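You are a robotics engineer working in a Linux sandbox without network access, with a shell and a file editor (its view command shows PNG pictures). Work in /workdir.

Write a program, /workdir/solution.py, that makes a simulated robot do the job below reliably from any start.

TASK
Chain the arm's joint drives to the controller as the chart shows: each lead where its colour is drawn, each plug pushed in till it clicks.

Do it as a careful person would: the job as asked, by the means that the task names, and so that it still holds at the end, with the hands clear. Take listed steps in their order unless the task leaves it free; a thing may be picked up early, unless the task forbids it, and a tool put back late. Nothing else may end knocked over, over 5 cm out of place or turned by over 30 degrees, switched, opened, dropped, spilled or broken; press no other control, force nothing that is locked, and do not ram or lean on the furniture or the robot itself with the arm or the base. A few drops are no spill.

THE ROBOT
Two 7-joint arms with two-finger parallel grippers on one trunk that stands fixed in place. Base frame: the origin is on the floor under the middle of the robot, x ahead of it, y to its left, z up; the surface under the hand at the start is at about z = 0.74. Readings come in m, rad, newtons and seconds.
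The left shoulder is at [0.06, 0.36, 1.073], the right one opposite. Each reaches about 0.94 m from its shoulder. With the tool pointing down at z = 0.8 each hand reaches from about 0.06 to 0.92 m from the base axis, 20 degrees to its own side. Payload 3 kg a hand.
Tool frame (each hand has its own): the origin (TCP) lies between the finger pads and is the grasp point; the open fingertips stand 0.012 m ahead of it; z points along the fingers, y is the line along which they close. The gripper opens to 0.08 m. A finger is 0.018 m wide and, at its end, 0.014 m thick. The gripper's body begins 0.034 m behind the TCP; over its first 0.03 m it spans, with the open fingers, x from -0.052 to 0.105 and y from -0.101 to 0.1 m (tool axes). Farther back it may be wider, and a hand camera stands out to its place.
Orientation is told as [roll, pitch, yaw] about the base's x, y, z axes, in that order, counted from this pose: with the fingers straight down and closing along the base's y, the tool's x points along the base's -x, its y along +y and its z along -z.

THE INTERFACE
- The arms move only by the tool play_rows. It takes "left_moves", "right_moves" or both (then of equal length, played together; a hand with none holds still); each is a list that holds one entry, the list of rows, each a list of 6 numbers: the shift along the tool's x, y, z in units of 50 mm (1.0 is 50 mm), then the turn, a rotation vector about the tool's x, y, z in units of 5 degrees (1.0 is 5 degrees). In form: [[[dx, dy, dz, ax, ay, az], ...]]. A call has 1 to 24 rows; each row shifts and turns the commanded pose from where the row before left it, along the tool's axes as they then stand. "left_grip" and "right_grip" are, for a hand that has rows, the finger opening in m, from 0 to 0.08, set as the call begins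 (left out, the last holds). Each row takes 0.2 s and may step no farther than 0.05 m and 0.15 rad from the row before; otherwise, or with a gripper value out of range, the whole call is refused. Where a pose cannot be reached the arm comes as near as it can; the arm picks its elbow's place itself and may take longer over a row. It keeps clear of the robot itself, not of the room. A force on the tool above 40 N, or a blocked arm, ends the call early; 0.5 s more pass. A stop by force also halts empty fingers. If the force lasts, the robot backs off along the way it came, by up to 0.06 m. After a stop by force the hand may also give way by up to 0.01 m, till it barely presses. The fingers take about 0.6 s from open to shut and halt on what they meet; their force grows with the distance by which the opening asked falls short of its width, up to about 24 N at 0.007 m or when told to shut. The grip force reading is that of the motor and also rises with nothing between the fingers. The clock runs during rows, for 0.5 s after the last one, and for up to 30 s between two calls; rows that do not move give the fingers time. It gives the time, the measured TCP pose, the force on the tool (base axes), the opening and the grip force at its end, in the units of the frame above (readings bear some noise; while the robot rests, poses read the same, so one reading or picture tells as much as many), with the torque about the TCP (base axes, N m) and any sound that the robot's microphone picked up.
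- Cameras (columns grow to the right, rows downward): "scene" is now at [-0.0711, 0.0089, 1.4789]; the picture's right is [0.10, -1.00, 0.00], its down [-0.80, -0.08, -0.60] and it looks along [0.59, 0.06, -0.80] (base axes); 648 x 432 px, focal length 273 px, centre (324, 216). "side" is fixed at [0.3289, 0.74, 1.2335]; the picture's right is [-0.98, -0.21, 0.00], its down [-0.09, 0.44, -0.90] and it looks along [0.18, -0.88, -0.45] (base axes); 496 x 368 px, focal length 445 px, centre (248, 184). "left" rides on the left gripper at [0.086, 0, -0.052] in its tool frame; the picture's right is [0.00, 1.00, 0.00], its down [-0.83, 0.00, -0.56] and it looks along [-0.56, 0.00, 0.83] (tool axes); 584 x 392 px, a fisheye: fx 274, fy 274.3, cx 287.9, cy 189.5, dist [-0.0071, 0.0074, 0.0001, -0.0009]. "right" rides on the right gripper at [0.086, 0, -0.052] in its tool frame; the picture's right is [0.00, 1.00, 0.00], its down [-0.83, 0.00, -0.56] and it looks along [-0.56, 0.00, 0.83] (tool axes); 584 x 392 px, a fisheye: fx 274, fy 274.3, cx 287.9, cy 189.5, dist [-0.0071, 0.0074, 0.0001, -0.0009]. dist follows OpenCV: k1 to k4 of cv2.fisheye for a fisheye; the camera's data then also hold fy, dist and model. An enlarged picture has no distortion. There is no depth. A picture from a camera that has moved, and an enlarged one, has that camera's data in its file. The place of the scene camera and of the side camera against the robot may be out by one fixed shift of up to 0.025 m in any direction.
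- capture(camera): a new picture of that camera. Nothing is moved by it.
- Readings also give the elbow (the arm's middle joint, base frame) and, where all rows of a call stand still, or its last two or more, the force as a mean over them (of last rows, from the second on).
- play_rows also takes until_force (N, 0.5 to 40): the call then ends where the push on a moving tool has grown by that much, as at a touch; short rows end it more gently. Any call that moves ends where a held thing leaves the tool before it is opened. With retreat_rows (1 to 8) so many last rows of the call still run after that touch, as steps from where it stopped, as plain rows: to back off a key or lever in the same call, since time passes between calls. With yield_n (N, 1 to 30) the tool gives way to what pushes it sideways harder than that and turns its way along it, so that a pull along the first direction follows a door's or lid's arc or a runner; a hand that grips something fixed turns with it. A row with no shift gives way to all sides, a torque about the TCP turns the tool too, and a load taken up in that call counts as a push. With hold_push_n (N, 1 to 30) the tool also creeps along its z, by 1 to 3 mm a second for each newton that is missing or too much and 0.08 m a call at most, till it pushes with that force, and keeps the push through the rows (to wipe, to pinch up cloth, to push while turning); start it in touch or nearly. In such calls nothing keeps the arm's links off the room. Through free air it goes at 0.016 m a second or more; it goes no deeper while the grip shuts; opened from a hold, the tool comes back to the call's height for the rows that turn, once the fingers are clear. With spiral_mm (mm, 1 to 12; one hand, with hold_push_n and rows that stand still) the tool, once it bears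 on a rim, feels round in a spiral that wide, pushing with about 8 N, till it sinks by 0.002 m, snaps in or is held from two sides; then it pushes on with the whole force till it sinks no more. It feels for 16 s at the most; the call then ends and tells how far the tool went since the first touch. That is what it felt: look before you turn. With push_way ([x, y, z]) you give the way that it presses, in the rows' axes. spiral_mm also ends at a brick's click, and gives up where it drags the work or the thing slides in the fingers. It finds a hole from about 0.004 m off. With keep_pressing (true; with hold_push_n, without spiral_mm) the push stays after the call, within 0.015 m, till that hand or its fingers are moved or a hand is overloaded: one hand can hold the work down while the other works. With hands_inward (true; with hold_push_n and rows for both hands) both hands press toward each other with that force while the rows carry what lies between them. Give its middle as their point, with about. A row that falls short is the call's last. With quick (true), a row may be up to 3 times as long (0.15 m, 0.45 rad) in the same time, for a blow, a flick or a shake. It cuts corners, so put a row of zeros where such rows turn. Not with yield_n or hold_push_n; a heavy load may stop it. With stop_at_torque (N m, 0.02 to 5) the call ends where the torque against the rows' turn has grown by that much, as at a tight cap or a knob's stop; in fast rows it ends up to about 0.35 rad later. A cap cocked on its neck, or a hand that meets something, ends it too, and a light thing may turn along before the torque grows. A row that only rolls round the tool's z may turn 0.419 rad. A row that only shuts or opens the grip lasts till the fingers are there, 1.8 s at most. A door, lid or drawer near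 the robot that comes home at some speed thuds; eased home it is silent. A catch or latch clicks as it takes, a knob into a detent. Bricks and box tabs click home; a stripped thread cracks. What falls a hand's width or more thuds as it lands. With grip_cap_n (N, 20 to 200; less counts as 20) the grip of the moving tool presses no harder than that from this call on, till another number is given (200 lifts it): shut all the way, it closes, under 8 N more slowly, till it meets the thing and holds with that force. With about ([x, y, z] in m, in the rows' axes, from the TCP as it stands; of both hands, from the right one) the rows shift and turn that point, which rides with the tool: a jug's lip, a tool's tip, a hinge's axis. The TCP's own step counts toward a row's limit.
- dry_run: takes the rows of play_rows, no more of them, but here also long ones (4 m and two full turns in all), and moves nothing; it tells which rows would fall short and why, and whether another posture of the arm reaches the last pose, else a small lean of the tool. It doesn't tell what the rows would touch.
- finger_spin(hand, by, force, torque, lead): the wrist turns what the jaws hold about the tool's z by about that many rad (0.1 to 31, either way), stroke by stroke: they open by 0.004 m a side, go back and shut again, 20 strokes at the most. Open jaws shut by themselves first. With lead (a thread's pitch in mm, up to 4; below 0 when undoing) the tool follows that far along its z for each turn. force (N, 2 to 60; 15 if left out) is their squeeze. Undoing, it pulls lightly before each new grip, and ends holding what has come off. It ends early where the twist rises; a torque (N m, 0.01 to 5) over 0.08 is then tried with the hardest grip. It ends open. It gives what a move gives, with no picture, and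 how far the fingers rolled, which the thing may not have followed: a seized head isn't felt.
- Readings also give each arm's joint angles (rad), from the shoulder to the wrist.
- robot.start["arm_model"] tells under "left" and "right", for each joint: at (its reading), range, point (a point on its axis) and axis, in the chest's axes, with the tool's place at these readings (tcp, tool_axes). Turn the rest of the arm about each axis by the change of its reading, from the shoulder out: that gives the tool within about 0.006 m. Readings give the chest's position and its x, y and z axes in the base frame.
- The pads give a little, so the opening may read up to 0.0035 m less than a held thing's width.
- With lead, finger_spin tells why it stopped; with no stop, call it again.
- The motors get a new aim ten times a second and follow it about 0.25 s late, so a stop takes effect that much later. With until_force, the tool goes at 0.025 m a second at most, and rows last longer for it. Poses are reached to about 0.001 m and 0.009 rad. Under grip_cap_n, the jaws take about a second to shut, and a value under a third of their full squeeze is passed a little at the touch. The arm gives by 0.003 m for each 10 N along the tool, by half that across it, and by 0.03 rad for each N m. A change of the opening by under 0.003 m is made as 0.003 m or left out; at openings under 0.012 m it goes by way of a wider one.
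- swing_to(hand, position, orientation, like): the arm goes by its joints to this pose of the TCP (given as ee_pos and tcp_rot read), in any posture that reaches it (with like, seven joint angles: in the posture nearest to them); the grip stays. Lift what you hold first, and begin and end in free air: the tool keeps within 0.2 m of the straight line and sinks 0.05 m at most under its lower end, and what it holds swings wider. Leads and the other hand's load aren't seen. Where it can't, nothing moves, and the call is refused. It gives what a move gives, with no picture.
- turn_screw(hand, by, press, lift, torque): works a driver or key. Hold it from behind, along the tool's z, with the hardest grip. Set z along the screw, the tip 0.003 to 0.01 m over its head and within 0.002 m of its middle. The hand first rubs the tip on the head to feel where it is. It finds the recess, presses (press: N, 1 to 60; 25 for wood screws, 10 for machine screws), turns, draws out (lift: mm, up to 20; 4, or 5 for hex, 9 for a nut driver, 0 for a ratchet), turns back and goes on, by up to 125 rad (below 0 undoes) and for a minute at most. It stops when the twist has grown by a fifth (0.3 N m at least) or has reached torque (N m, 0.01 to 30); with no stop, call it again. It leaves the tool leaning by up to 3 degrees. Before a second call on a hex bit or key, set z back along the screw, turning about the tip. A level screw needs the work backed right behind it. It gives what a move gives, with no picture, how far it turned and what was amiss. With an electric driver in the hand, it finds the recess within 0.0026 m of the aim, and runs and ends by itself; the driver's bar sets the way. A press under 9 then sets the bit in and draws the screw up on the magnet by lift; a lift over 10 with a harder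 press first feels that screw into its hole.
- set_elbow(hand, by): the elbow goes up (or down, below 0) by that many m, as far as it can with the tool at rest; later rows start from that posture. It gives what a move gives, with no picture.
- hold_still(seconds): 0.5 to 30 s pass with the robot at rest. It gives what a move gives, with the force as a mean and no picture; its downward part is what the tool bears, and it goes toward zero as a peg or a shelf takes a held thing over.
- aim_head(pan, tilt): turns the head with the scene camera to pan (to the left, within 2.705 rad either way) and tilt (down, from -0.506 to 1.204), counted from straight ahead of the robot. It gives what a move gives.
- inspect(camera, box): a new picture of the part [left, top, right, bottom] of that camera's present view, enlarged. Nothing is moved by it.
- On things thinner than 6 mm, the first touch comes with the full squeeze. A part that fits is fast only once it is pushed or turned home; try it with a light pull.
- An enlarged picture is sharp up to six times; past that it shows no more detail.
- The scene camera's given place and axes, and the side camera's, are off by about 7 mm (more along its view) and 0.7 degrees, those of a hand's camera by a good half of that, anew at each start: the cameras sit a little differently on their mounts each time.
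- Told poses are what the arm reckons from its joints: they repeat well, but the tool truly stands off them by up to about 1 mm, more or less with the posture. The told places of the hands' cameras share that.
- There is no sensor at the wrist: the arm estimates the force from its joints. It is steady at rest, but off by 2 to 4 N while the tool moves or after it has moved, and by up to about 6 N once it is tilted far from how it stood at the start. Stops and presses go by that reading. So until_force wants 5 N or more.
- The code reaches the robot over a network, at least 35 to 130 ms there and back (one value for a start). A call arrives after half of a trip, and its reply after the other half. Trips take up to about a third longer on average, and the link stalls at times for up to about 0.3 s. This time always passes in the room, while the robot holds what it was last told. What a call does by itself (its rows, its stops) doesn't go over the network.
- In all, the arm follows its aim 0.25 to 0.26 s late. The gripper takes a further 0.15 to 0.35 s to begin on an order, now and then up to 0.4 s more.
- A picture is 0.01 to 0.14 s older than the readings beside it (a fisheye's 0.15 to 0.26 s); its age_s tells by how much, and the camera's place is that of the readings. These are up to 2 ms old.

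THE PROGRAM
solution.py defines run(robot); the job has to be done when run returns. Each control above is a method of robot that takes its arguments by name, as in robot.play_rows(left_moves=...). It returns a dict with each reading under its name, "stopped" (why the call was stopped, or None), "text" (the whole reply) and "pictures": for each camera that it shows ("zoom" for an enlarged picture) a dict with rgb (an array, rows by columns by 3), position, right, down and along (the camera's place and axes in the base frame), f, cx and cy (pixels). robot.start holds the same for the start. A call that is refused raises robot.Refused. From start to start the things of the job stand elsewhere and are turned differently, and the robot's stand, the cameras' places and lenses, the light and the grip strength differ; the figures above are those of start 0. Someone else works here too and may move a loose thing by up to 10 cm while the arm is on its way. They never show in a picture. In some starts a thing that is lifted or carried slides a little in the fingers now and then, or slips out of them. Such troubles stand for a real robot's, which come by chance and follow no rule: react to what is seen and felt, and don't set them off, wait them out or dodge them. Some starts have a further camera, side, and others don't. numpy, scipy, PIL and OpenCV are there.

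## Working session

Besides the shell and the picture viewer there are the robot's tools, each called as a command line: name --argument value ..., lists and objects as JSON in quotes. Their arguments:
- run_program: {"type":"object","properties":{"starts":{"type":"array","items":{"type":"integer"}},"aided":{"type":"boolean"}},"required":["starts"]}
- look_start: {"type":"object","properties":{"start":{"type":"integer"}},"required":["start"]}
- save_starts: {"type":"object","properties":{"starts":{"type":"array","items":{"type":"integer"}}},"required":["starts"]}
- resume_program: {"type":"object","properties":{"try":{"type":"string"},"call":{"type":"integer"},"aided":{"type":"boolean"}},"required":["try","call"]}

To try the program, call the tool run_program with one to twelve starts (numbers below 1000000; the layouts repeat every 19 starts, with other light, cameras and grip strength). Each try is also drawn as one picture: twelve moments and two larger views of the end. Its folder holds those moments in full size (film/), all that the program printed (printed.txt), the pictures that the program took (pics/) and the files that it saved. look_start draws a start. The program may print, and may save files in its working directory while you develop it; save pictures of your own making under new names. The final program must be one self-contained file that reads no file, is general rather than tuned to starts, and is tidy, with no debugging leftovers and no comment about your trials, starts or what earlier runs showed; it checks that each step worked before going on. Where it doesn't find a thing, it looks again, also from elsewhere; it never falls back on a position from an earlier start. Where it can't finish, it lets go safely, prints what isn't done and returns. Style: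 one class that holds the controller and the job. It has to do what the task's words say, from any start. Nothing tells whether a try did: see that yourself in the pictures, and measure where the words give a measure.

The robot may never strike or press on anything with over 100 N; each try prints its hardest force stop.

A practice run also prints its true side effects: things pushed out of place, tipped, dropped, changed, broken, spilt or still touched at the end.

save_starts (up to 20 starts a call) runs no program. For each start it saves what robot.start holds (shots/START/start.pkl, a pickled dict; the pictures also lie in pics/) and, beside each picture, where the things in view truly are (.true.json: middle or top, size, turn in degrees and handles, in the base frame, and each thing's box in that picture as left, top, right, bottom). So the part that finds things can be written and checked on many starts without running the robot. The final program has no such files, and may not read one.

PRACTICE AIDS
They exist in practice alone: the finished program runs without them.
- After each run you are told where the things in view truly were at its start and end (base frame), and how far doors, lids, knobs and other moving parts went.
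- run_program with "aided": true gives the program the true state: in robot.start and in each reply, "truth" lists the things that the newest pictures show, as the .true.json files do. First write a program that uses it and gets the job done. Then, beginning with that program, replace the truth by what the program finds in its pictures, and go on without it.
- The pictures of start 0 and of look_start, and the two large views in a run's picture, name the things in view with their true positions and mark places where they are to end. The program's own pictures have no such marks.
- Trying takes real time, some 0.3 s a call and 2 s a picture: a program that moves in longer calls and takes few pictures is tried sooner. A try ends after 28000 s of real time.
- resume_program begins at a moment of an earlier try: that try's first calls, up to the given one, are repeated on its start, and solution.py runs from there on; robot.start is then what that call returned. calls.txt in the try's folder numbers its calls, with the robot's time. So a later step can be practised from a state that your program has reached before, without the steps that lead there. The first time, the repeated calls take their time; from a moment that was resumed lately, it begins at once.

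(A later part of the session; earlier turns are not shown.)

```bash
cd /workdir && wc -l core.py dbg.py && sed -n 1,420p core.py
```

```text
 1158 core.py
   84 dbg.py
 1242 total
"""Chain the joint drives to their controller with the leads that the chart shows.

The head camera surveys the bench, a hand camera measures each plug just before it is taken,
and every plug is pushed into its socket till it is heard to click. Lengths are in metres.
A place on the bench is often given against the row of sockets: `back` is the distance in
front of their faces, `along` the distance from the leftmost socket to the right.
"""
from collections import Counter
from functools import lru_cache, partial
from itertools import combinations, islice, permutations, product

import cv2
import numpy as np
from scipy.optimize import least_squares, minimize
from scipy.sparse.csgraph import dijkstra
from scipy.spatial.distance import cdist
from scipy.spatial.transform import Rotation

# The robot.
SIDES = {"left": 1, "right": -1}
CAMERA_PLACE = np.array([0.086, 0.0, -0.052])
CAMERA_AXES = np.array([[0, 1, 0], [-0.8272, 0, -0.562], [-0.562, 0, 0.8272]]).T
PARK_PLACE = np.array([0.33, 0.58, 1.08])
PARK_JOINTS = np.array([-0.14, -0.73, -0.49, 2.64, -0.34, 1.19, -0.39])
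HAND_CORNERS = np.array([(x, side * y, z) for side in (1, -1) for x, y, z in (
    (-0.053, 0.015, -0.05), (-0.02, 0.1, -0.037), (0.02, 0.1, -0.037), (-0.03, 0.1, -0.1),
    (0.03, 0.1, -0.1), (0.105, 0.02, -0.046), (-0.009, 0.027, 0.012), (0.009, 0.027, 0.012))])
SHOULDERS = {"left": np.array([0.06, 0.36]), "right": np.array([0.06, -0.36])}
NEAREST, FARTHEST = 0.26, 0.775
WRIST_MIDDLE = -np.pi / 4
OPENING = 0.025
CORD_OPENING = 0.018

# The bench, the drives and the plugs. A plug's own x points from its body to its tip.
TABLE = 0.74
FREE_HEIGHT = TABLE + 0.24
SOCKETS = np.array([0.0, 0.101, 0.145, 0.246, 0.290, 0.391, 0.435, 0.536])
SOCKET_HEIGHT = 0.034
LYING = TABLE + 0.0075
BODY = np.array(list(product((-0.014, 0.014), (-0.0083, 0.0083), (-0.007, 0.007))))
NECK = np.array([(x, y * radius, z * radius) for y, z in product((-1, 1), (-1, 1))
                 for x, radius in ((-0.014, 0.0038), (-0.03, 0.002))])
TIP = np.array(list(product((0.014, 0.027), (-0.006, 0.006), (-0.004, 0.004))))
FOOTPRINT = np.array([*product(np.arange(-0.014, 0.028, 0.004), (-0.008, 0, 0.008), (0,)),
                      (-0.019, 0, 0), (-0.024, 0, 0)])
SEATED_BACK = 0.015
CORD_LENGTH = 0.29
CORD_HEIGHT = TABLE + 0.0023
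PINCH_HEIGHT = TABLE + 0.0133
DRIVES_TOP = TABLE + 0.18
HUES = {"red": (-20, 11), "yellow": (38, 85), "green": (105, 172), "blue": (195, 245)}
ORANGE = (15, 33)

# Where a lead can lie: in the bay before each pair of sockets, or beyond either end of the row.
SLOTS = np.r_[SOCKETS.reshape(4, 2).mean(1), -0.115, SOCKETS[-1] + 0.115]

# The hold for plugging in: far back on the plug and leaning, to keep the hand off the drives.
LEANING = {"behind": 0.013, "above": 0.0092, "tilt": np.radians(26), "flip": 0.0}
# The holds for moving a plug over the table; the fingertips stay above any cord that lies there.
SHIFTING = [{"behind": 0.02 * np.sin(tilt) * np.cos(flip), "tilt": tilt, "flip": flip,
             "above": 0.012 * np.cos(tilt) + 0.009 * np.sin(tilt) - 0.002}
            for flip, tilt in product((0.0, np.pi), np.radians([0, 14, 28]))]
ROCKING = [[0, 0, 0, 0, way, 0] for way in [0] * 5 + [0.3] * 3 + [-0.3] * 6 + [0.3] * 3 + [0] * 2]
MOST_STEPS = 25     # for one lead


class Setback(Exception):
    """A step did not work out; the bench has to be looked at again."""


class Wiring:
    """Moves the arms, reads the cameras and does the wiring job."""

    def __init__(self, robot):
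        self.robot = robot
        self.state = robot.start
        self.lens = dict(robot.start["pictures"])
        self.mount = {camera: np.zeros(6) for camera in ("scene", *SIDES)}
        self.white = {camera: np.full(3, 170.0) for camera in self.mount}
        self.shut = {hand: False for hand in SIDES}
        self.rail = None        # x, y, z of the leftmost socket and the yaw into it
        self.order = []         # the chart's colour for each pair of sockets
        self.clicked = set()    # sockets that hold a plug which was heard to click
        self.filled = set()     # sockets in which a plug was last seen
        self.loose = []         # plugs that were last seen and have not clicked
        self.cords = {}         # colour -> table points covered by that lead's cord
        self.spread = {}        # colour -> table points covered by that lead, plugs included
        self.stacked = {}       # (upper, lower) -> the shortest part of one lead lying on another
        self.steps = Counter()  # (colour, kind of step) -> how often it was begun
        self.fails = Counter()  # colour -> how many steps in a row went wrong
        self.spurned = {}       # colour -> the hand that last failed at that lead

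    # ------------------------------------------------------------------ geometry

    @staticmethod
    def spin(yaw):
        c, s = np.cos(yaw), np.sin(yaw)
        return np.array([[c, -s, 0], [s, c, 0], [0, 0, 1]])

    @staticmethod
    def wrap(angle):
        return (angle + np.pi) % (2 * np.pi) - np.pi

    def attitude(self, yaw, tilt):
        """Tool axes for fingers that point down and lean forward by `tilt`."""
        lean = Rotation.from_euler("y", -tilt).as_matrix()
        return self.spin(yaw) @ lean @ np.diag([-1.0, 1.0, -1.0])

    def place(self, back, along, height, rail=None):
        """The base-frame point of a place given against the sockets."""
        x, y, _, yaw = self.rail if rail is None else rail
        return np.array([x, y, height]) - self.spin(yaw) @ [back, along, 0]

    def against_rail(self, points):
        """`back` and `along` of base-frame points."""
        local = (self.rail[:3] - points) @ self.spin(self.rail[3])
        return local[..., 0], local[..., 1]

    def region(self, backs, alongs, heights):
        return np.array([self.place(*corner) for corner in product(backs, alongs, heights)])

    def holding(self, centre, yaw, hold):
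        """The tool's pose when it holds a plug that has this centre and yaw."""
        offset = self.spin(yaw) @ [-hold["behind"], 0, hold["above"]]
        return centre + offset, self.attitude(yaw + hold["flip"], hold["tilt"])

    # ---------------------------------------------------------------- controller

    def call(self, control, **arguments):
        """Use a control of the robot and keep the newest value of every reading."""
        try:
            reply = getattr(self.robot, control)(**arguments)
        except self.robot.Refused as refusal:
            raise Setback(f"{control} was refused") from refusal
        self.state = {**self.state, "heard": None, **reply}
        return reply

    def pose(self, hand):
        turn = Rotation.from_euler("xyz", self.state[hand + "_tcp_rot"]).as_matrix()
        return np.array(self.state[hand + "_ee_pos"]), turn @ np.diag([-1.0, 1.0, -1.0])

    @staticmethod
    def rows(start, goal, step, sweep):
        """Equal rows of at most `step` m and `sweep` rad along the line between two poses."""
        shift = goal[0] - start[0]
        turn = Rotation.from_matrix(start[1].T @ goal[1]).as_rotvec()
        count = int(max(np.linalg.norm(shift) / step, np.linalg.norm(turn) / sweep)) + 1
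        axes = [start[1] @ Rotation.from_rotvec(turn * row / count).as_matrix()
                for row in range(count)]
        return [(np.r_[shift @ now / 0.05, np.degrees(turn) / 5] / count).tolist() for now in axes]

    def move(self, hand, goal, guard=None, grip=None, step=None):
        """Go straight to a pose and tell whether the tool arrived.

        With `guard` the move is slow and ends where it meets that force.
        """
        options = {} if grip is None else {hand + "_grip": grip}
        if guard:
            options["until_force"] = guard
        pace = (step or 0.01, 0.08) if guard else (0.035, 0.12)
        shortfalls = 0
        while shortfalls < 2:
            rows = self.rows(self.pose(hand), goal, *pace)
            self.call("play_rows", **{hand + "_moves": [rows[:24]]}, **options)
            short = "out of reach" in self.state["text"]
            shortfalls += short
            if self.state["stopped"] or (len(rows) <= 24 and not short):
                break
        place, axes = self.pose(hand)
        askew = Rotation.from_matrix(axes.T @ goal[1]).magnitude()
        return np.linalg.norm(place - goal[0]) < (0.004 if guard else 0.008) and askew < 0.06

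    def go(self, hand, path, **options):
        for goal in path:
            if not self.move(hand, goal, **options):
                raise Setback(self.state["stopped"] or "the arm fell short")

    def reaches(self, hand, path):
        poses = [self.pose(hand), *path]
        rows = [row for leg in zip(poses, poses[1:]) for row in self.rows(*leg, 1.0, 1.0)]
        try:
            reply = self.robot.dry_run(**{hand + "_moves": [rows]})
        except self.robot.Refused:
            return False
        return "every row is in reach" in reply["text"]

    def set_grip(self, hand, opening):
        self.call("play_rows", **{hand + "_moves": [[[0.0] * 6]], hand + "_grip": opening})
        self.shut[hand] = opening == 0
        return self.state[hand + "_grip_width"]

    def park(self, hand):
        """Rise clear of the bench and go where the head camera sees past the arm."""
        side = SIDES[hand]
        place, axes = self.pose(hand)
        if self.rail is not None and place[2] < FREE_HEIGHT - 0.02:
            away = max(0.0, 0.12 - self.against_rail(place)[0])
            yaw = np.arctan2(-axes[0, 1], axes[1, 1])
            for share in (0.2, 1.0):
                spot = place + share * np.array([-away, 0, FREE_HEIGHT - place[2]])
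                self.move(hand, (spot, axes) if away else self.eased(hand, spot, yaw))
        rest = (PARK_PLACE * [1, side, 1], self.attitude(0, 0))
        joints = PARK_JOINTS * [side, 1, side, 1, side, 1, side]
        arrived = self.move(hand, rest)
        if not arrived or np.abs(self.state[hand + "_joint angles"] - joints).max() > 0.5:
            try:
                self.call("swing_to", hand=hand, position=rest[0].tolist(),
                          orientation=[0.0, 0.0, 0.0], like=joints.tolist())
            except Setback:
                self.move(hand, rest)

    # ------------------------------------------------------------------- cameras

    def view_of(self, camera, picture):
        """A pinhole picture with its told pose, which `corrected` improves."""
        return {"camera": camera, "f": picture["f"], "place": np.array(picture["position"]),
                "axes": np.array([picture["right"], picture["down"], picture["along"]]).T,
                "middle": np.array([picture["cx"], picture["cy"]]) - 0.5,
                "image": cv2.GaussianBlur(picture["rgb"].astype(np.float32), (0, 0), 0.7)}

    @staticmethod
    def corrected(view, mount):
        """The view with its camera shifted and turned on its mount."""
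        return dict(view, place=view["place"] + view["axes"] @ mount[:3],
                    axes=view["axes"] @ Rotation.from_rotvec(mount[3:]).as_matrix())

    def look(self, camera, points):
        """An enlarged view that takes in these points."""
        lens = self.lens[camera]
        if camera in SIDES:
            self.call("hold_still", seconds=0.6)
            place, axes = self.pose(camera)
            local = ((points - place) @ axes - CAMERA_PLACE) @ CAMERA_AXES
            radius = np.hypot(local[:, :1], local[:, 1:2]) + 1e-9
            pixels = local[:, :2] / radius * np.arctan2(radius, local[:, 2:]) * lens["f"]
            pixels += [lens["cx"], lens["cy"]]
        else:
            pixels = self.project(
                self.corrected(self.view_of(camera, lens), self.mount[camera]), points)
        size = np.array(lens["rgb"].shape[1::-1])
        low = np.clip(pixels.min(0), 0, size - 40)
        high = np.clip(pixels.max(0), low + 40, size)
        reply = self.call("inspect", camera=camera, box=[int(edge) for edge in (*low, *high)])
        return self.corrected(self.view_of(camera, reply["pictures"]["zoom"]), self.mount[camera])

    @staticmethod
    def project(view, points):
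        local = (points - view["place"]) @ view["axes"]
        return local[..., :2] / local[..., 2:] * view["f"] + view["middle"]

    @staticmethod
    def ground(view, pixels, height):
        """Where the rays through these pixels meet a level plane."""
        slopes = (np.asarray(pixels, float) - view["middle"]) / view["f"]
        rays = slopes @ view["axes"].T[:2] + view["axes"][:, 2]
        return view["place"] + rays * (height - view["place"][2]) / np.minimum(rays[..., 2:], -1e-6)

    def ground_map(self, view, height):
        rows, columns = np.indices(view["image"].shape[:2])
        return self.ground(view, np.dstack([columns, rows]), height)

    def masks(self, view):
        """The pixels of each colour, judged against the colour of the table."""
        image = (view["image"] / self.white[view["camera"]]).astype(np.float32)
        hue, saturation, value = cv2.split(cv2.cvtColor(image, cv2.COLOR_RGB2HSV))
        hue = (hue + 60) % 360 - 60
        vivid = (saturation > 0.28) & (saturation * value > 0.1)
        masks = {name: vivid & (hue > low) & (hue < high)
                 for name, (low, high) in dict(HUES, orange=ORANGE).items()}
        masks["white"] = ~vivid & (value > 0.7) & (image[..., 2] > 1.06 * image[..., 0])
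        masks["dark"] = ~vivid & (value < 0.6)
        return masks

    @staticmethod
    def blobs(mask, least):
        """Outlines of the patches of a mask that cover at least so many pixels."""
        outlines, _ = cv2.findContours(np.uint8(mask), cv2.RETR_EXTERNAL, cv2.CHAIN_APPROX_NONE)
        return [outline for outline in outlines if cv2.contourArea(outline) >= least]

    @staticmethod
    def centroid(outline):
        moments = cv2.moments(outline)
        return np.array([moments["m10"], moments["m01"]]) / moments["m00"]

    def mount_from_pads(self, hand, view):
        """The offset of a hand's camera that makes two dark patches the finger pads, or None."""
        image = view["image"] / self.white[hand]
        dark = np.uint8((image.max(2) < 0.52) & (np.ptp(image, axis=2) < 0.12))
        dark = cv2.morphologyEx(dark, cv2.MORPH_OPEN, np.ones((5, 5), np.uint8))
        hulls = [cv2.convexHull(blob) for blob in self.blobs(dark, 0.015 * view["f"] ** 2)]
        reach = self.state[hand + "_grip_width"] / 2 + 0.0048
        pads = np.array([[-0.0002, -reach, 0.002], [-0.0002, reach, 0.002]])
        pads = view["place"] + (pads - CAMERA_PLACE) @ CAMERA_AXES @ view["axes"].T

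        def mount(free):
            return np.r_[free[:3], 0, 0, free[3]]

        def misfit(free, seen):
            return (self.project(self.corrected(view, mount(free)), pads) - seen).ravel()

        best = (1.0, None)
        for pair in combinations(hulls, 2):
            seen = np.array(sorted(map(tuple, map(self.centroid, pair))))
            free = least_squares(misfit, np.zeros(4), x_scale=0.001, args=(seen,)).x
            sizes = np.array([cv2.contourArea(hull) for hull in pair]) / view["f"] ** 2
            sizes *= ((pads[0] - view["place"]) @ view["axes"][:, 2] - free[2]) ** 2
            oddness = np.max(np.abs(free) / [0.012, 0.012, 0.02, 0.025])
            if oddness < best[0] and 0.00022 < sizes.min() and sizes.max() < 0.00034:
                best = (oddness, mount(free))
        return best[1]

    def calibrate(self, hand, along):
        """Find where a hand's camera truly sits from how it sees its own two finger pads."""
        self.mount[hand] = np.zeros(6)
        frame = np.array(list(product((-0.03, 0.03), (-0.05, 0.05), (0.002,))))
        for back, aside in product((0.16, 0.19, 0.13), (0.0, 0.04, -0.04)):
            over = self.place(back, along + aside, TABLE + 0.19)
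            if self.move(hand, (over, self.attitude(self.rail[3], -0.7)), grip=0.05):
                place, axes = self.pose(hand)
                view = self.look(hand, place + frame @ axes.T)
                self.white[hand] = np.median(view["image"][:250].reshape(-1, 3), axis=0)
                mount = self.mount_from_pads(hand, view)
                if mount is not None:
                    self.mount[hand] = mount
                    return
        raise Setback(f"the {hand} camera does not see the finger pads")

    # ------------------------------------------------------- sockets and the chart

    def rings(self, view):
        """Pixel centres of light four-cornered frames round a dark hole."""
        grey = view["image"].mean(2) / self.white[view["camera"]].mean()
        centres = []
        for level in 0.3 * 1.13 ** np.arange(11):
            outlines, tree = cv2.findContours(np.uint8(grey > level), cv2.RETR_CCOMP,
                                              cv2.CHAIN_APPROX_NONE)
            for outline, (_, _, child, parent) in zip(outlines, [] if tree is None else tree[0]):
                area = cv2.contourArea(outline)
                if parent >= 0 or child < 0 or area < 150:
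                    continue
                quad = cv2.approxPolyDP(outline, 0.04 * cv2.arcLength(outline, True), True)
                if len(quad) == 4 and cv2.contourArea(quad) > 0.85 * area \
                        and 0.12 < cv2.contourArea(outlines[child]) / area < 0.45:
                    centre = self.centroid(outline)
                    if all(np.linalg.norm(centre - other) > 4 for other in centres):
                        centres.append(centre)
        return centres

    def sockets_in(self, view):
        """(view, socket, pixel) for the rings that match the row of sockets, slightly shifted."""
        pixels = np.reshape(self.rings(view), (-1, 2))
        back, along = self.against_rail(self.ground(view, pixels, self.rail[2]))
        offsets = back[:, None] + 1j * (along[:, None] - SOCKETS)
        slips = sorted(offsets[np.abs(offsets) < 0.07], key=abs)
        matches = (np.argwhere(np.abs(offsets - slip) < 0.008) for slip in slips)
        return [(view, socket, pixels[ring]) for ring, socket in max(matches, key=len, default=[])]

    def find_rail(self):
        """Find the row of sockets below the orange arm; returns the sightings of them."""
        height = TABLE + SOCKET_HEIGHT
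        for pan, tilt in ((0.0, 0.88), (0.0, 0.75), (0.25, 0.88), (-0.25, 0.88)):
            self.call("aim_head", pan=pan, tilt=tilt)
            self.call("hold_still", seconds=0.5)
            self.lens["scene"] = self.call("capture", camera="scene")["pictures"]["scene"]
            view = self.view_of("scene", self.lens["scene"])
            x, y, _ = np.moveaxis(self.ground_map(view, TABLE), 2, 0)
            near = (abs(x - 0.52) < 0.1) & (abs(y) < 0.3)
            self.white["scene"] = np.median(view["image"][near], axis=0)
            orange = self.masks(view)["orange"] & (abs(x - 0.75) < 0.4) & (abs(y) < 0.7)
            if orange.sum() < 50:
                continue
            middle = self.ground(view, np.median(np.argwhere(orange), axis=0)[::-1], TABLE + 0.1)
            frame = np.array(list(product((-0.1, 0.06), (-0.16, 0.16), (-0.066,))))
            views = [self.look("scene", middle + frame + [0, y, 0]) for y in (0.27, 0, -0.27)]
            seen = [self.ground(view, pixel, height)
                    for view in views for pixel in self.rings(view)]
            seen = np.array([complex(x, y) for x, y, _ in seen])
            best = (0, None)
            for left, right in product(seen, seen):
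                for first, second in combinations(SOCKETS, 2):
                    way = (right - left) / (second - first)
                    if abs(abs(way) - 1) < 0.06 and way.imag < -0.7:
                        row = left + (SOCKETS - first) * way
                        gaps = np.abs(row[:, None] - seen).min(1)
                        best = max(best, (np.sum(np.maximum(0, 1 - gaps / 0.012)), row),
                                   key=lambda entry: entry[0])
            if best[0] > 5.8:
                row = best[1]
                way = (row[-1] - row[0]) / abs(row[-1] - row[0])
                first = row.mean() - SOCKETS.mean() * way
                self.rail = np.array([first.real, first.imag, height, np.angle(way * 1j)])
                return [found for view in views for found in self.sockets_in(view)]
        raise Setback("the sockets were not found")

    def sight_sockets(self, hand, along):
        """Sightings of the sockets round a place, from close by."""
        found = []
        for back, rise in ((0.10, 0.13), (0.13, 0.16), (0.10, 0.17)):
            stand = self.place(back, along, TABLE + rise), self.attitude(self.rail[3], 0.15)
            if self.move(hand, stand, grip=0.08):
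                frame = self.region((-0.02, 0.02), (along - 0.11, along + 0.11), (self.rail[2],))
                found = max(found, self.sockets_in(self.look(hand, frame)), key=len)
                if len(found) >= 3:
                    break
                if len(found) == 2:
                    self.fit_rail(found, doubt=np.array([0.05, 0.05, 0.001, 0.001]))
        return found if len(found) >= 2 else []

    def misses(self, sightings, rail, mount=np.zeros(6)):
        """How far, in pixels, the sockets were seen from where they would appear."""
        return np.concatenate([
            self.project(self.corrected(view, mount),
                         self.place(0, SOCKETS[socket], rail[2], rail)) - pixel
            for view, socket, pixel in sightings])

    def fit_rail(self, sightings, doubt):
        known = self.rail
        self.rail = least_squares(
            lambda rail: np.r_[self.misses(sightings, rail), (rail - known) / doubt],
            known, loss="soft_l1", x_scale=0.001).x
```

```bash
cd /workdir && sed -n 420,860p core.py
```

```text
            known, loss="soft_l1", x_scale=0.001).x

    def measure_rail(self):
        """Place the sockets with the hand cameras, then set the head camera right by them."""
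        from_afar = self.find_rail()
        close = []
        for hand, along in (("left", SOCKETS[:3].mean()), ("right", SOCKETS[-3:].mean())):
            self.calibrate(hand, along)
            close += self.sight_sockets(hand, along)
            self.park(hand)
        if len(close) < 3:
            raise Setback("the sockets were not seen from close by")
        self.fit_rail(close, doubt=np.array([0.05, 0.05, 0.001, 0.05]))
        self.mount["scene"] = least_squares(
            lambda mount: np.r_[self.misses(from_afar, self.rail, mount), mount / 0.012],
            np.zeros(6), loss="soft_l1", x_scale=0.001).x

    def read_chart(self):
        """Read the order of the four coloured loops drawn on the chart behind the drives."""
        for alongs in ((-0.1, 0.64), (-0.35, 0.35), (0.2, 0.9)):
            view = self.look("scene", self.region((-0.15, -0.33), alongs, (TABLE, TABLE + 0.25)))
            behind = self.against_rail(self.ground_map(view, TABLE))[0] < -0.1
            masks = self.masks(view)
            boxes = [sorted((cv2.boundingRect(blob) for blob in
                             self.blobs(cv2.dilate(np.uint8(masks[colour] & behind), None), 60)),
                            key=lambda box: -box[3])[:6] for colour in HUES]
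            best = (0.6, None)
            for choice in product(*boxes):
                left, top, width, height = np.array(choice, float).T
                steps = np.diff(np.sort(left + width / 2))
                rises = np.diff(top[np.argsort(left)])
                uneven = (np.ptp(height) + np.ptp(steps) + np.ptp(rises)) / height.mean()
                if uneven < best[0] and 0.4 * height.mean() < steps.mean() < 2 * height.mean():
                    best = (uneven, [list(HUES)[index] for index in np.argsort(left)])
            if best[1]:
                self.order = best[1]
                return
        raise Setback("the chart could not be read")

    # --------------------------------------------------------------------- plugs

    def draw_plug(self, view, shape, centre, yaw):
        """A plug's silhouette in a view: 1 where it is coloured, 2 on its white tip."""
        canvas = np.zeros(shape, np.uint8)
        turn = self.spin(yaw)
        parts = [(TIP, 2), (NECK, 1), (BODY, 1)]
        if (view["place"] - centre) @ turn[:, 0] > 0.015:
            parts.reverse()
        for corners, label in parts:
            pixels = self.project(view, centre + corners @ turn.T)
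            pixels -= 0.5 * np.sign(pixels - pixels.mean(0))    # the fill includes the border
            cv2.fillConvexPoly(canvas, cv2.convexHull(np.int32(pixels * 16)), label, shift=4)
        return canvas

    def fit_plug(self, view, evidence, seed):
        """Fit a lying plug to the evidence round a seed point; returns centre, yaw and quality."""
        reach = 0.045 * view["f"] / np.linalg.norm(seed - view["place"])
        pixel = self.project(view, seed)
        left, top = np.maximum(pixel - reach, 0).astype(int)
        right, bottom = (pixel + reach).astype(int)
        coloured, white = (layer[top:bottom, left:right].copy() for layer in evidence)
        crop = dict(view, middle=view["middle"] - [left, top])

        def unpack(free):
            return seed + [free[0] / 1000, free[1] / 1000, 0], free[2] / 20

        def cost(free):
            canvas = self.draw_plug(crop, coloured.shape, *unpack(free))
            return -float(coloured[canvas == 1].sum() + white[canvas == 2].sum())

        def refined(free, size):
            simplex = free + np.vstack([np.zeros(3), size * np.eye(3)])
            return minimize(cost, free, method="Nelder-Mead",
                            options={"initial_simplex": simplex, "xatol": 0.1, "fatol": np.inf})

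        trials = [np.array([0, 0, 20 * yaw]) for yaw in np.radians(np.arange(0, 360, 15))]
        starts = [min(trials[first:first + 6], key=cost) for first in range(0, 24, 6)]
        best = min((refined(start, 3.0) for start in starts), key=lambda result: result.fun)
        centre, yaw = unpack(refined(best.x, 1.0).x)
        canvas = self.draw_plug(crop, coloured.shape, centre, yaw)
        whole = not (canvas[[0, -1]].any() or canvas[:, [0, -1]].any())
        quality = coloured[canvas == 1].mean() if whole and canvas.any() else 0.0
        return centre, self.wrap(yaw), quality

    def find_plugs(self, view, masks, colour):
        """The plugs of one colour in a view. They are rubbed out of that colour's mask."""
        height, width = masks[colour].shape
        middle = self.ground(view, [width / 2, height / 2], LYING)
        scale = view["f"] / ((middle - view["place"]) @ view["axes"][:, 2])
        hidden = np.any([masks[other] for other in HUES if other != colour], axis=0)
        plugs = []
        density = cv2.GaussianBlur(np.float32(masks[colour]), (0, 0), 0.006 * scale)
        for _ in range(5):
            _, peak, _, pixel = cv2.minMaxLoc(density)
            if peak < 0.5:
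                break
            own = masks[colour]
            evidence = (np.where(own, 1.0, np.where(hidden, 0.0, -1.0)),
                        np.where(masks["white"], 1.0, np.where(own, -1.0, 0.0)))
            centre, yaw, quality = self.fit_plug(view, evidence, self.ground(view, pixel, LYING))
            cv2.circle(density, pixel, int(0.012 * scale), 0, -1)
            if quality > 0.55:
                plugs.append({"colour": colour, "centre": centre, "yaw": yaw, "quality": quality,
                              "eye": view["place"], "stuck": False})
                covered = cv2.dilate(self.draw_plug(view, own.shape, centre, yaw), None,
                                     iterations=int(0.002 * scale) + 1) > 0
                masks[colour] = own & ~covered
                density[covered] = 0
        return plugs

    def take_stock(self, views):
        """Note the plugs and the cords that these views show."""
        back, along = np.mgrid[-0.06:0.37:0.001, -0.28:0.82:0.001]
        grid = np.r_[self.rail[:2], CORD_HEIGHT] \
            - np.dstack([back, along, 0 * back]) @ self.spin(self.rail[3]).T
        whole, ends = ({colour: np.zeros(back.shape, np.uint8) for colour in HUES} for _ in "12")
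        plugs = []
        for view in views:
            masks = self.masks(view)
            to_map = partial(cv2.remap, map1=np.float32(self.project(view, grid)), map2=None,
                             interpolation=cv2.INTER_NEAREST)
            backs, alongs = self.against_rail(self.ground_map(view, TABLE))
            bench = (backs > back.min()) & (backs < back.max()) \
                & (alongs > along.min()) & (alongs < along.max())
            for colour in HUES:
                masks[colour] &= bench
                whole[colour] |= to_map(np.uint8(masks[colour]))
                for plug in self.find_plugs(view, masks, colour):
                    plugs.append(plug)
                    shape = to_map(self.draw_plug(view, bench.shape, plug["centre"], plug["yaw"]))
                    whole[colour] |= shape == 2
                    ends[colour] |= cv2.dilate(shape, None, iterations=3)
        sparse = np.zeros(back.shape, bool)
        sparse[::2, ::2] = True
        self.spread = {colour: grid[sparse & (whole[colour] > 0)] for colour in HUES}
        self.cords = {colour: grid[sparse & (whole[colour] > ends[colour])] for colour in HUES}
        parts = {colour: self.parts_of(whole[colour]) for colour in HUES}
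        self.stacked = {}
        for upper, lower in permutations(HUES, 2):
            for part in parts[upper]:
                near = cv2.dilate(np.uint8(part), np.ones((9, 9), np.uint8)) > 0
                if sum((near & piece).any() for piece in parts[lower]) > 1:
                    self.stacked[upper, lower] = grid[sparse & part]
        self.sort_plugs(plugs)

    @staticmethod
    def parts_of(patch):
        """The parts into which a lead is cut by what lies over it, from large to small."""
        _, labels, boxes, _ = cv2.connectedComponentsWithStats(patch)
        sizes = boxes[:, cv2.CC_STAT_AREA]
        return [labels == label for label in np.argsort(-sizes) if label and sizes[label] > 40]

    def sort_plugs(self, plugs):
        """Keep the two best plugs of each colour, and tell those in sockets from the others."""
        self.filled, self.loose, kept = set(), [], []
        for plug in sorted(plugs, key=lambda plug: -plug["quality"]):
            same = [other for other in kept if other["colour"] == plug["colour"]]
            if len(same) == 2 or any(
                    np.linalg.norm(other["centre"] - plug["centre"]) < 0.015 for other in same):
                continue
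            kept.append(plug)
            sight = plug["eye"] - plug["centre"]
            back, along = self.against_rail(
                plug["centre"] + sight * (self.rail[2] - LYING) / sight[2])
            socket = int(np.argmin(np.abs(SOCKETS - along)))
            if abs(back - SEATED_BACK) > 0.013 or abs(along - SOCKETS[socket]) > 0.008:
                self.loose.append(plug)
                continue
            self.filled.add(socket)
            if socket not in self.clicked:
                centre = self.place(max(back, SEATED_BACK + 0.001), SOCKETS[socket], self.rail[2])
                self.loose.append(dict(plug, centre=centre, yaw=self.rail[3], stuck=True))

    def survey(self):
        """Look over the bench from the head, and from the hands too if a plug is missing."""
        frames = [self.region((-0.07, 0.34), (along - 0.2, along + 0.2), (TABLE,))
                  for along in SOCKETS.mean() + np.array([-0.32, 0.0, 0.32])]
        views = [self.look("scene", frame) for frame in frames]
        self.take_stock(views)
        if len(self.loose) + len(self.clicked) < len(SOCKETS) and self.steps["search"] < 4:
            self.steps["search"] += 1
            for hand, alongs in (("left", (-0.12, 0.14)), ("right", (0.66, 0.4))):
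                for along in alongs:
                    over = self.place(0.12, along, TABLE + 0.28)
                    if self.move(hand, (over, self.attitude(self.rail[3], -0.45))):
                        frame = self.region((0.0, 0.3), (along - 0.18, along + 0.18), (TABLE,))
                        views.append(self.look(hand, frame))
                self.park(hand)
            self.take_stock(views)
        for colour in self.order:
            if len(self.plugs_of(colour)) > len(self.open_sockets(colour)):
                self.clicked -= set(self.sockets_of(colour)) - self.filled

    def footprints(self, plugs):
        return np.concatenate([np.zeros((0, 3))] + [
            plug["centre"] + FOOTPRINT @ self.spin(plug["yaw"]).T for plug in plugs])

    def count_within(self, points, centre, yaw, aheads, asides):
        """How many points lie within these distances ahead of a place and to either side of it."""
        ahead, aside, _ = ((points - centre) @ self.spin(yaw)).T
        return np.sum((aheads[0] < ahead) & (ahead < aheads[1])
                      & (asides[0] <= abs(aside)) & (abs(aside) < asides[1]))

    def crowding(self, plug, centre, yaw):
        """How much of the other leads and plugs hinders taking a plug at this place."""
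        cords = np.concatenate([cord for colour, cord in self.cords.items()
                                if colour != plug["colour"]])
        others = self.footprints(other for other in self.loose if other is not plug)
        return self.count_within(cords, centre, yaw, (-0.045, 0.028), (0, 0.017)) \
            + 4 * self.count_within(others, centre, yaw, (-0.024, 0.004), (0, 0.028))

    @staticmethod
    def strand(points, near):
        """The middle and the yaw of a cord near a place; None unless it is one plain strand."""
        close = points[np.linalg.norm((points - near)[:, :2], axis=1) < 0.014]
        if len(close) < 12:
            return None
        middle = close.mean(0)
        _, sizes, axes = np.linalg.svd((close - middle)[:, :2], full_matrices=False)
        return (middle, np.arctan2(*axes[0, ::-1])) if sizes[1] < 0.35 * sizes[0] else None

    def cord_holds(self, colour):
        """Places to grip a cord, best first: the length to the nearer plug, middle and yaw."""
        cord = self.cords[colour]
        necks = [plug["centre"] - 0.03 * self.spin(plug["yaw"])[:, 0]
                 for plug in self.plugs_of(colour)]
        gaps = cdist(*2 * [np.vstack([*necks, cord])[:, :2]])
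        lengths = dijkstra(gaps * np.maximum(1, gaps / 0.008), indices=range(len(necks)))
        lengths = lengths.min(0)[len(necks):]
        clutter = np.concatenate([*self.cords.values(), self.footprints(self.loose)])
        ranked = []
        for point, length in zip(cord[::3], lengths[::3]):
            strand = self.strand(cord, point)
            if strand and length < CORD_LENGTH:
                crowd = self.count_within(clutter, *strand, (-0.013, 0.013), (0.008, 0.026))
                cost = abs(length - CORD_LENGTH / 2) + 0.005 * min(crowd, 12)
                ranked.append((cost, length, *strand))
        holds = []
        for _, length, middle, yaw in sorted(ranked, key=lambda entry: entry[0]):
            if all(np.linalg.norm(middle - hold[1]) > 0.015 for hold in holds):
                holds.append((length, middle, yaw))
        return holds

    # ------------------------------------------------------------------ handling

    def intrusion(self, pose):
        """How far a pose would have to be drawn back for the hand to keep off the drives."""
        corners = pose[0] + HAND_CORNERS @ pose[1].T
        back, along = self.against_rail(corners)
        if along.max() < -0.1 or along.min() > SOCKETS[-1] + 0.1:
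            return 0.0
        limit = np.where(corners[:, 2] < DRIVES_TOP, 0.008, -0.1)
        for socket in self.clicked:
            limit[(corners[:, 2] < self.rail[2] + 0.012)
                  & (abs(along - SOCKETS[socket]) < 0.012)] = 0.06
        return max(0.0, np.max(limit - back))

    def eased(self, hand, place, yaw):
        """A pose in the air: upright, but leaning where the arm cannot fold any tighter."""
        out = place[:2] - SHOULDERS[hand]
        lean = np.clip((0.335 - np.linalg.norm(out)) / 0.2, 0,
                       min(0.5, 0.1 + 10 * (place[2] - PINCH_HEIGHT)))
        axis = np.array([-out[1], out[0], 0]) / np.linalg.norm(out)
        axes = Rotation.from_rotvec(lean * axis).as_matrix() @ self.attitude(yaw, 0)
        return place - self.intrusion((place, axes)) * self.spin(self.rail[3])[:, 0], axes

    @staticmethod
    def strain(hand, places):
        """By how much these places lie outside the ring that a hand works in; below 0 inside."""
        distances = np.linalg.norm(np.array(places)[:, :2] - SHOULDERS[hand], axis=1)
        return max(NEAREST - distances.min(), distances.max() - FARTHEST)

    def hands_for(self, colour, places):
        """The hands that may reach these places: the best placed first, unless it last failed."""
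        strains = {hand: self.strain(hand, places) for hand in SIDES}
        return sorted((hand for hand in SIDES if strains[hand] < 0.08),
                      key=lambda hand: (hand == self.spurned.get(colour), strains[hand]))

    def close_look(self, hand, centre, yaw):
        frame = np.array(list(product((-0.05, 0.05), (-0.05, 0.05), (0,))))
        return self.look(hand, centre + frame @ self.spin(yaw).T)

    def grip_at(self, hand, place, axes):
        """Come down gently and shut the fingers; returns the width between them."""
        self.go(hand, [(place + [0, 0, 0.008], axes)], guard=8)
        self.go(hand, [(place, axes)], guard=8, step=0.002)
        return self.set_grip(hand, 0.0)

    def holds(self, hand):
        """Whether the fingers are shut on something."""
        return self.shut[hand] and self.state[hand + "_grip_width"] > 0.002

    # --------------------------------------------------------- carrying by the cord

    def pinching(self, middle, yaw, tilt):
        """The tool's pose for gripping a cord that lies on the table."""
        height = PINCH_HEIGHT + 0.012 * (np.cos(tilt) - 1) + 0.009 * np.sin(tilt)
        return np.r_[middle[:2], height], self.attitude(yaw, tilt)

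    def pinch_yaws(self, hand, middle, yaw, turn):
        """The tool's yaws for gripping a cord that leave the wrist room to turn, best first."""
        easiest = np.arctan2(*(middle[:2] - SHOULDERS[hand])[::-1]) + WRIST_MIDDLE
        starts = sorted(self.wrap(yaw + np.array([0, np.pi])),
                        key=lambda start: abs(start + turn / 2 - easiest))
        return [start for start in starts if max(abs(start), abs(start + turn)) < 2.6]

    def peeling(self, hand, middle, yaw, heading, hang, back, along):
        """The stages of peeling a cord off the table and laying it out before the drives.

        Both ways are arcs round the plugs' tips, so that the cord stays taut and drags little.
        """
        turn = self.wrap(self.rail[3] - heading)
        pinch = np.r_[middle[:2], PINCH_HEIGHT]
        span = min(hang, 0.185)
        arc = [(np.sin(angle), hang * np.cos(angle)) for angle in np.radians([0, 15, 35, 60, 80])]
        lift = [pinch + self.spin(heading) @ [0.9 * span * (1 - sine), 0, rise]
                for sine, rise in arc[::-1]]
        lay = [self.place(back + (span + 0.012) * sine, along, PINCH_HEIGHT + rise)
               for sine, rise in (*arc, (1.0, 0.004))]
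        high = PINCH_HEIGHT + hang + 0.045
        return {
            "lift": [self.eased(hand, place, yaw) for place in (*lift, np.r_[lift[-1][:2], high])],
            "travel": [self.eased(hand, self.place(0.11, aside, high), yaw + share * turn)
                       for aside, share in ((self.against_rail(lift[-1])[1], 0.5), (along, 1))],
            "lay": [self.eased(hand, place, yaw + turn) for place in lay]}

    def lifting_routes(self, colour, along):
        """Ways to lift a lead by its middle and lay it out facing the drives, best first."""
        plugs = np.mean([plug["centre"] for plug in self.plugs_of(colour)], axis=0)
        backs = (0.045, 0.028) if SOCKETS[0] <= along <= SOCKETS[-1] else (0.02,)
        for length, middle, yaw in self.cord_holds(colour):
            hang = max(length, CORD_LENGTH - length) + 0.033
            if hang > 0.24:
                continue
            across = self.spin(yaw)[:, 1]
            toward = plugs - middle + np.copysign(0.03, (plugs - middle) @ across) * across
            heading = np.arctan2(toward[1], toward[0])
            ends = [middle, self.place(0.03, along, TABLE), self.place(hang, along, TABLE)]
            for back, hand in product(backs, self.hands_for(colour, ends)):
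                for start in self.pinch_yaws(hand, middle, yaw, self.wrap(self.rail[3] - heading)):
                    yield {"hand": hand, "yaw": start, "grasp": self.pinching(middle, start, 0),
                           **self.peeling(hand, middle, start, heading, hang, back, along)}

    def dragging_routes(self, colour, along):
        """Ways to draw a lead over the table, away from the drives and toward `along`."""
        for tilt, (_, middle, yaw) in product((0, LEANING["tilt"]), self.cord_holds(colour)):
            now = self.against_rail(middle)[1]
            goal = self.place(0.2, np.clip(along, now - 0.1, now + 0.1), PINCH_HEIGHT)
            for hand in self.hands_for(colour, [middle, goal]):
                for start in self.pinch_yaws(hand, middle, yaw, 0):
                    place, axes = self.pinching(middle, start, tilt)
                    yield {"hand": hand, "yaw": start, "grasp": (place, axes), "travel": [],
                           "lift": [(place + [0, 0, 0.015], axes)],
                           "lay": [self.eased(hand, goal + [0, 0, rise], start)
                                   for rise in (0.02, 0.004)]}

    def take_cord(self, hand, colour, route):
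        """Measure a cord from just above it and grip it."""
        self.go(hand, route["approach"], grip=CORD_OPENING)
        place, axes = route["grasp"]
        view = self.close_look(hand, place, route["yaw"])
        strand = self.strand(self.ground_map(view, CORD_HEIGHT)[self.masks(view)[colour]], place)
        if not strand or abs(np.sin(strand[1] - route["yaw"])) > 0.35:
            raise Setback("the cord is no longer where it was seen")
        place = np.r_[strand[0][:2], place[2]]
        self.go(hand, [self.eased(hand, place + [0, 0, 0.04], route["yaw"])])
        if not 0.002 < self.grip_at(hand, place, axes) < 0.006:
            raise Setback("the grip missed the cord")

    def carry(self, colour, routes):
        """Move a lead by its cord along the first route in reach; tells whether there was one."""
        for route in islice((route for route in routes if not self.intrusion(route["grasp"])), 24):
            hand, place = route["hand"], route["grasp"][0]
            route["approach"] = [self.eased(hand, place + [0, 0, rise], route["yaw"])
                                 for rise in (0.23, 0.09)]
            if self.reaches(hand, [*route["approach"], route["grasp"],
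                                   *route["lift"], *route["travel"], *route["lay"]]):
                break
        else:
            return False
        way_back = []
        try:
            self.take_cord(hand, colour, route)
            for stage, guard in (("lift", 10), ("travel", None), ("lay", 10)):
                for pose in route[stage]:
                    way_back.insert(0, self.pose(hand))
                    self.go(hand, [pose], guard=guard)
                    if not self.holds(hand):
                        raise Setback("the cord slipped from the fingers")
        except Setback:
            self.spurned[colour] = hand
            if self.holds(hand) and self.pose(hand)[0][2] > TABLE + 0.06:
                for pose in way_back:
                    self.move(hand, pose, guard=10)
            raise
        finally:
            self.set_grip(hand, CORD_OPENING)
            self.park(hand)
        return True

    # --------------------------------------------------------- carrying by a plug

    def plug_route(self, plug, goal, yaw, hold):
        """The tool's poses from above a plug down to it, and with it to a goal."""
        back, along = self.against_rail(plug["centre"])
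        goal_back, goal_along = self.against_rail(goal)
        lane = 0.06 + 0.05 * abs(np.sin(plug["yaw"] - self.rail[3]))
        stops = [(plug["centre"] + [0, 0, 0.02], plug["yaw"]),
                 (self.place(max(back, lane), along, TABLE + 0.055), plug["yaw"]),
                 (self.place(max(goal_back, 0.06), goal_along, TABLE + 0.055), yaw),
                 (self.place(goal_back + 0.012, goal_along, goal[2] + 0.008), yaw), (goal, yaw)]
        if plug["stuck"]:
            stops[:-1] = [(self.place(0.07, along, self.rail[2]), yaw)]
        place, axes = self.holding(plug["centre"], plug["yaw"], hold)
        above = np.r_[place[:2], FREE_HEIGHT], self.attitude(plug["yaw"] + hold["flip"], 0)
        return {"approach": [above, (place + [0, 0, 0.09], axes)], "grasp": (place, axes),
                "carry": [self.holding(*stop, hold) for stop in stops], "hold": hold}

    def hand_for(self, colour, route, beyond=()):
        """A hand that can follow a plug's route without touching the drives, or None."""
        if max(self.intrusion(route["grasp"]), self.intrusion(route["carry"][-1])) > 0.006:
            return None
        path = [*route["approach"], route["grasp"], *route["carry"], *beyond]
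        wrists = [place - 0.2 * axes[:, 2] for place, axes in path]
        return next((hand for hand in self.hands_for(colour, wrists) if self.reaches(hand, path)),
                    None)

    def take_plug(self, hand, plug, route):
        """Measure a plug from just above it and grip it; returns the hold that came of it."""
        self.go(hand, route["approach"], grip=OPENING)
        if not plug["stuck"]:
            view = self.close_look(hand, plug["centre"], plug["yaw"])
            seen = [other for other in self.find_plugs(view, self.masks(view), plug["colour"])
                    if np.linalg.norm(other["centre"] - plug["centre"]) < 0.015
                    and abs(self.wrap(other["yaw"] - plug["yaw"])) < 0.5]
            if not seen:
                raise Setback("the plug is no longer where it was seen")
            plug = seen[0]
        place, axes = self.holding(plug["centre"], plug["yaw"], route["hold"])
        self.go(hand, [(place + [0, 0, 0.04], axes)])
        if not 0.012 < self.grip_at(hand, place, axes) < 0.019:
```

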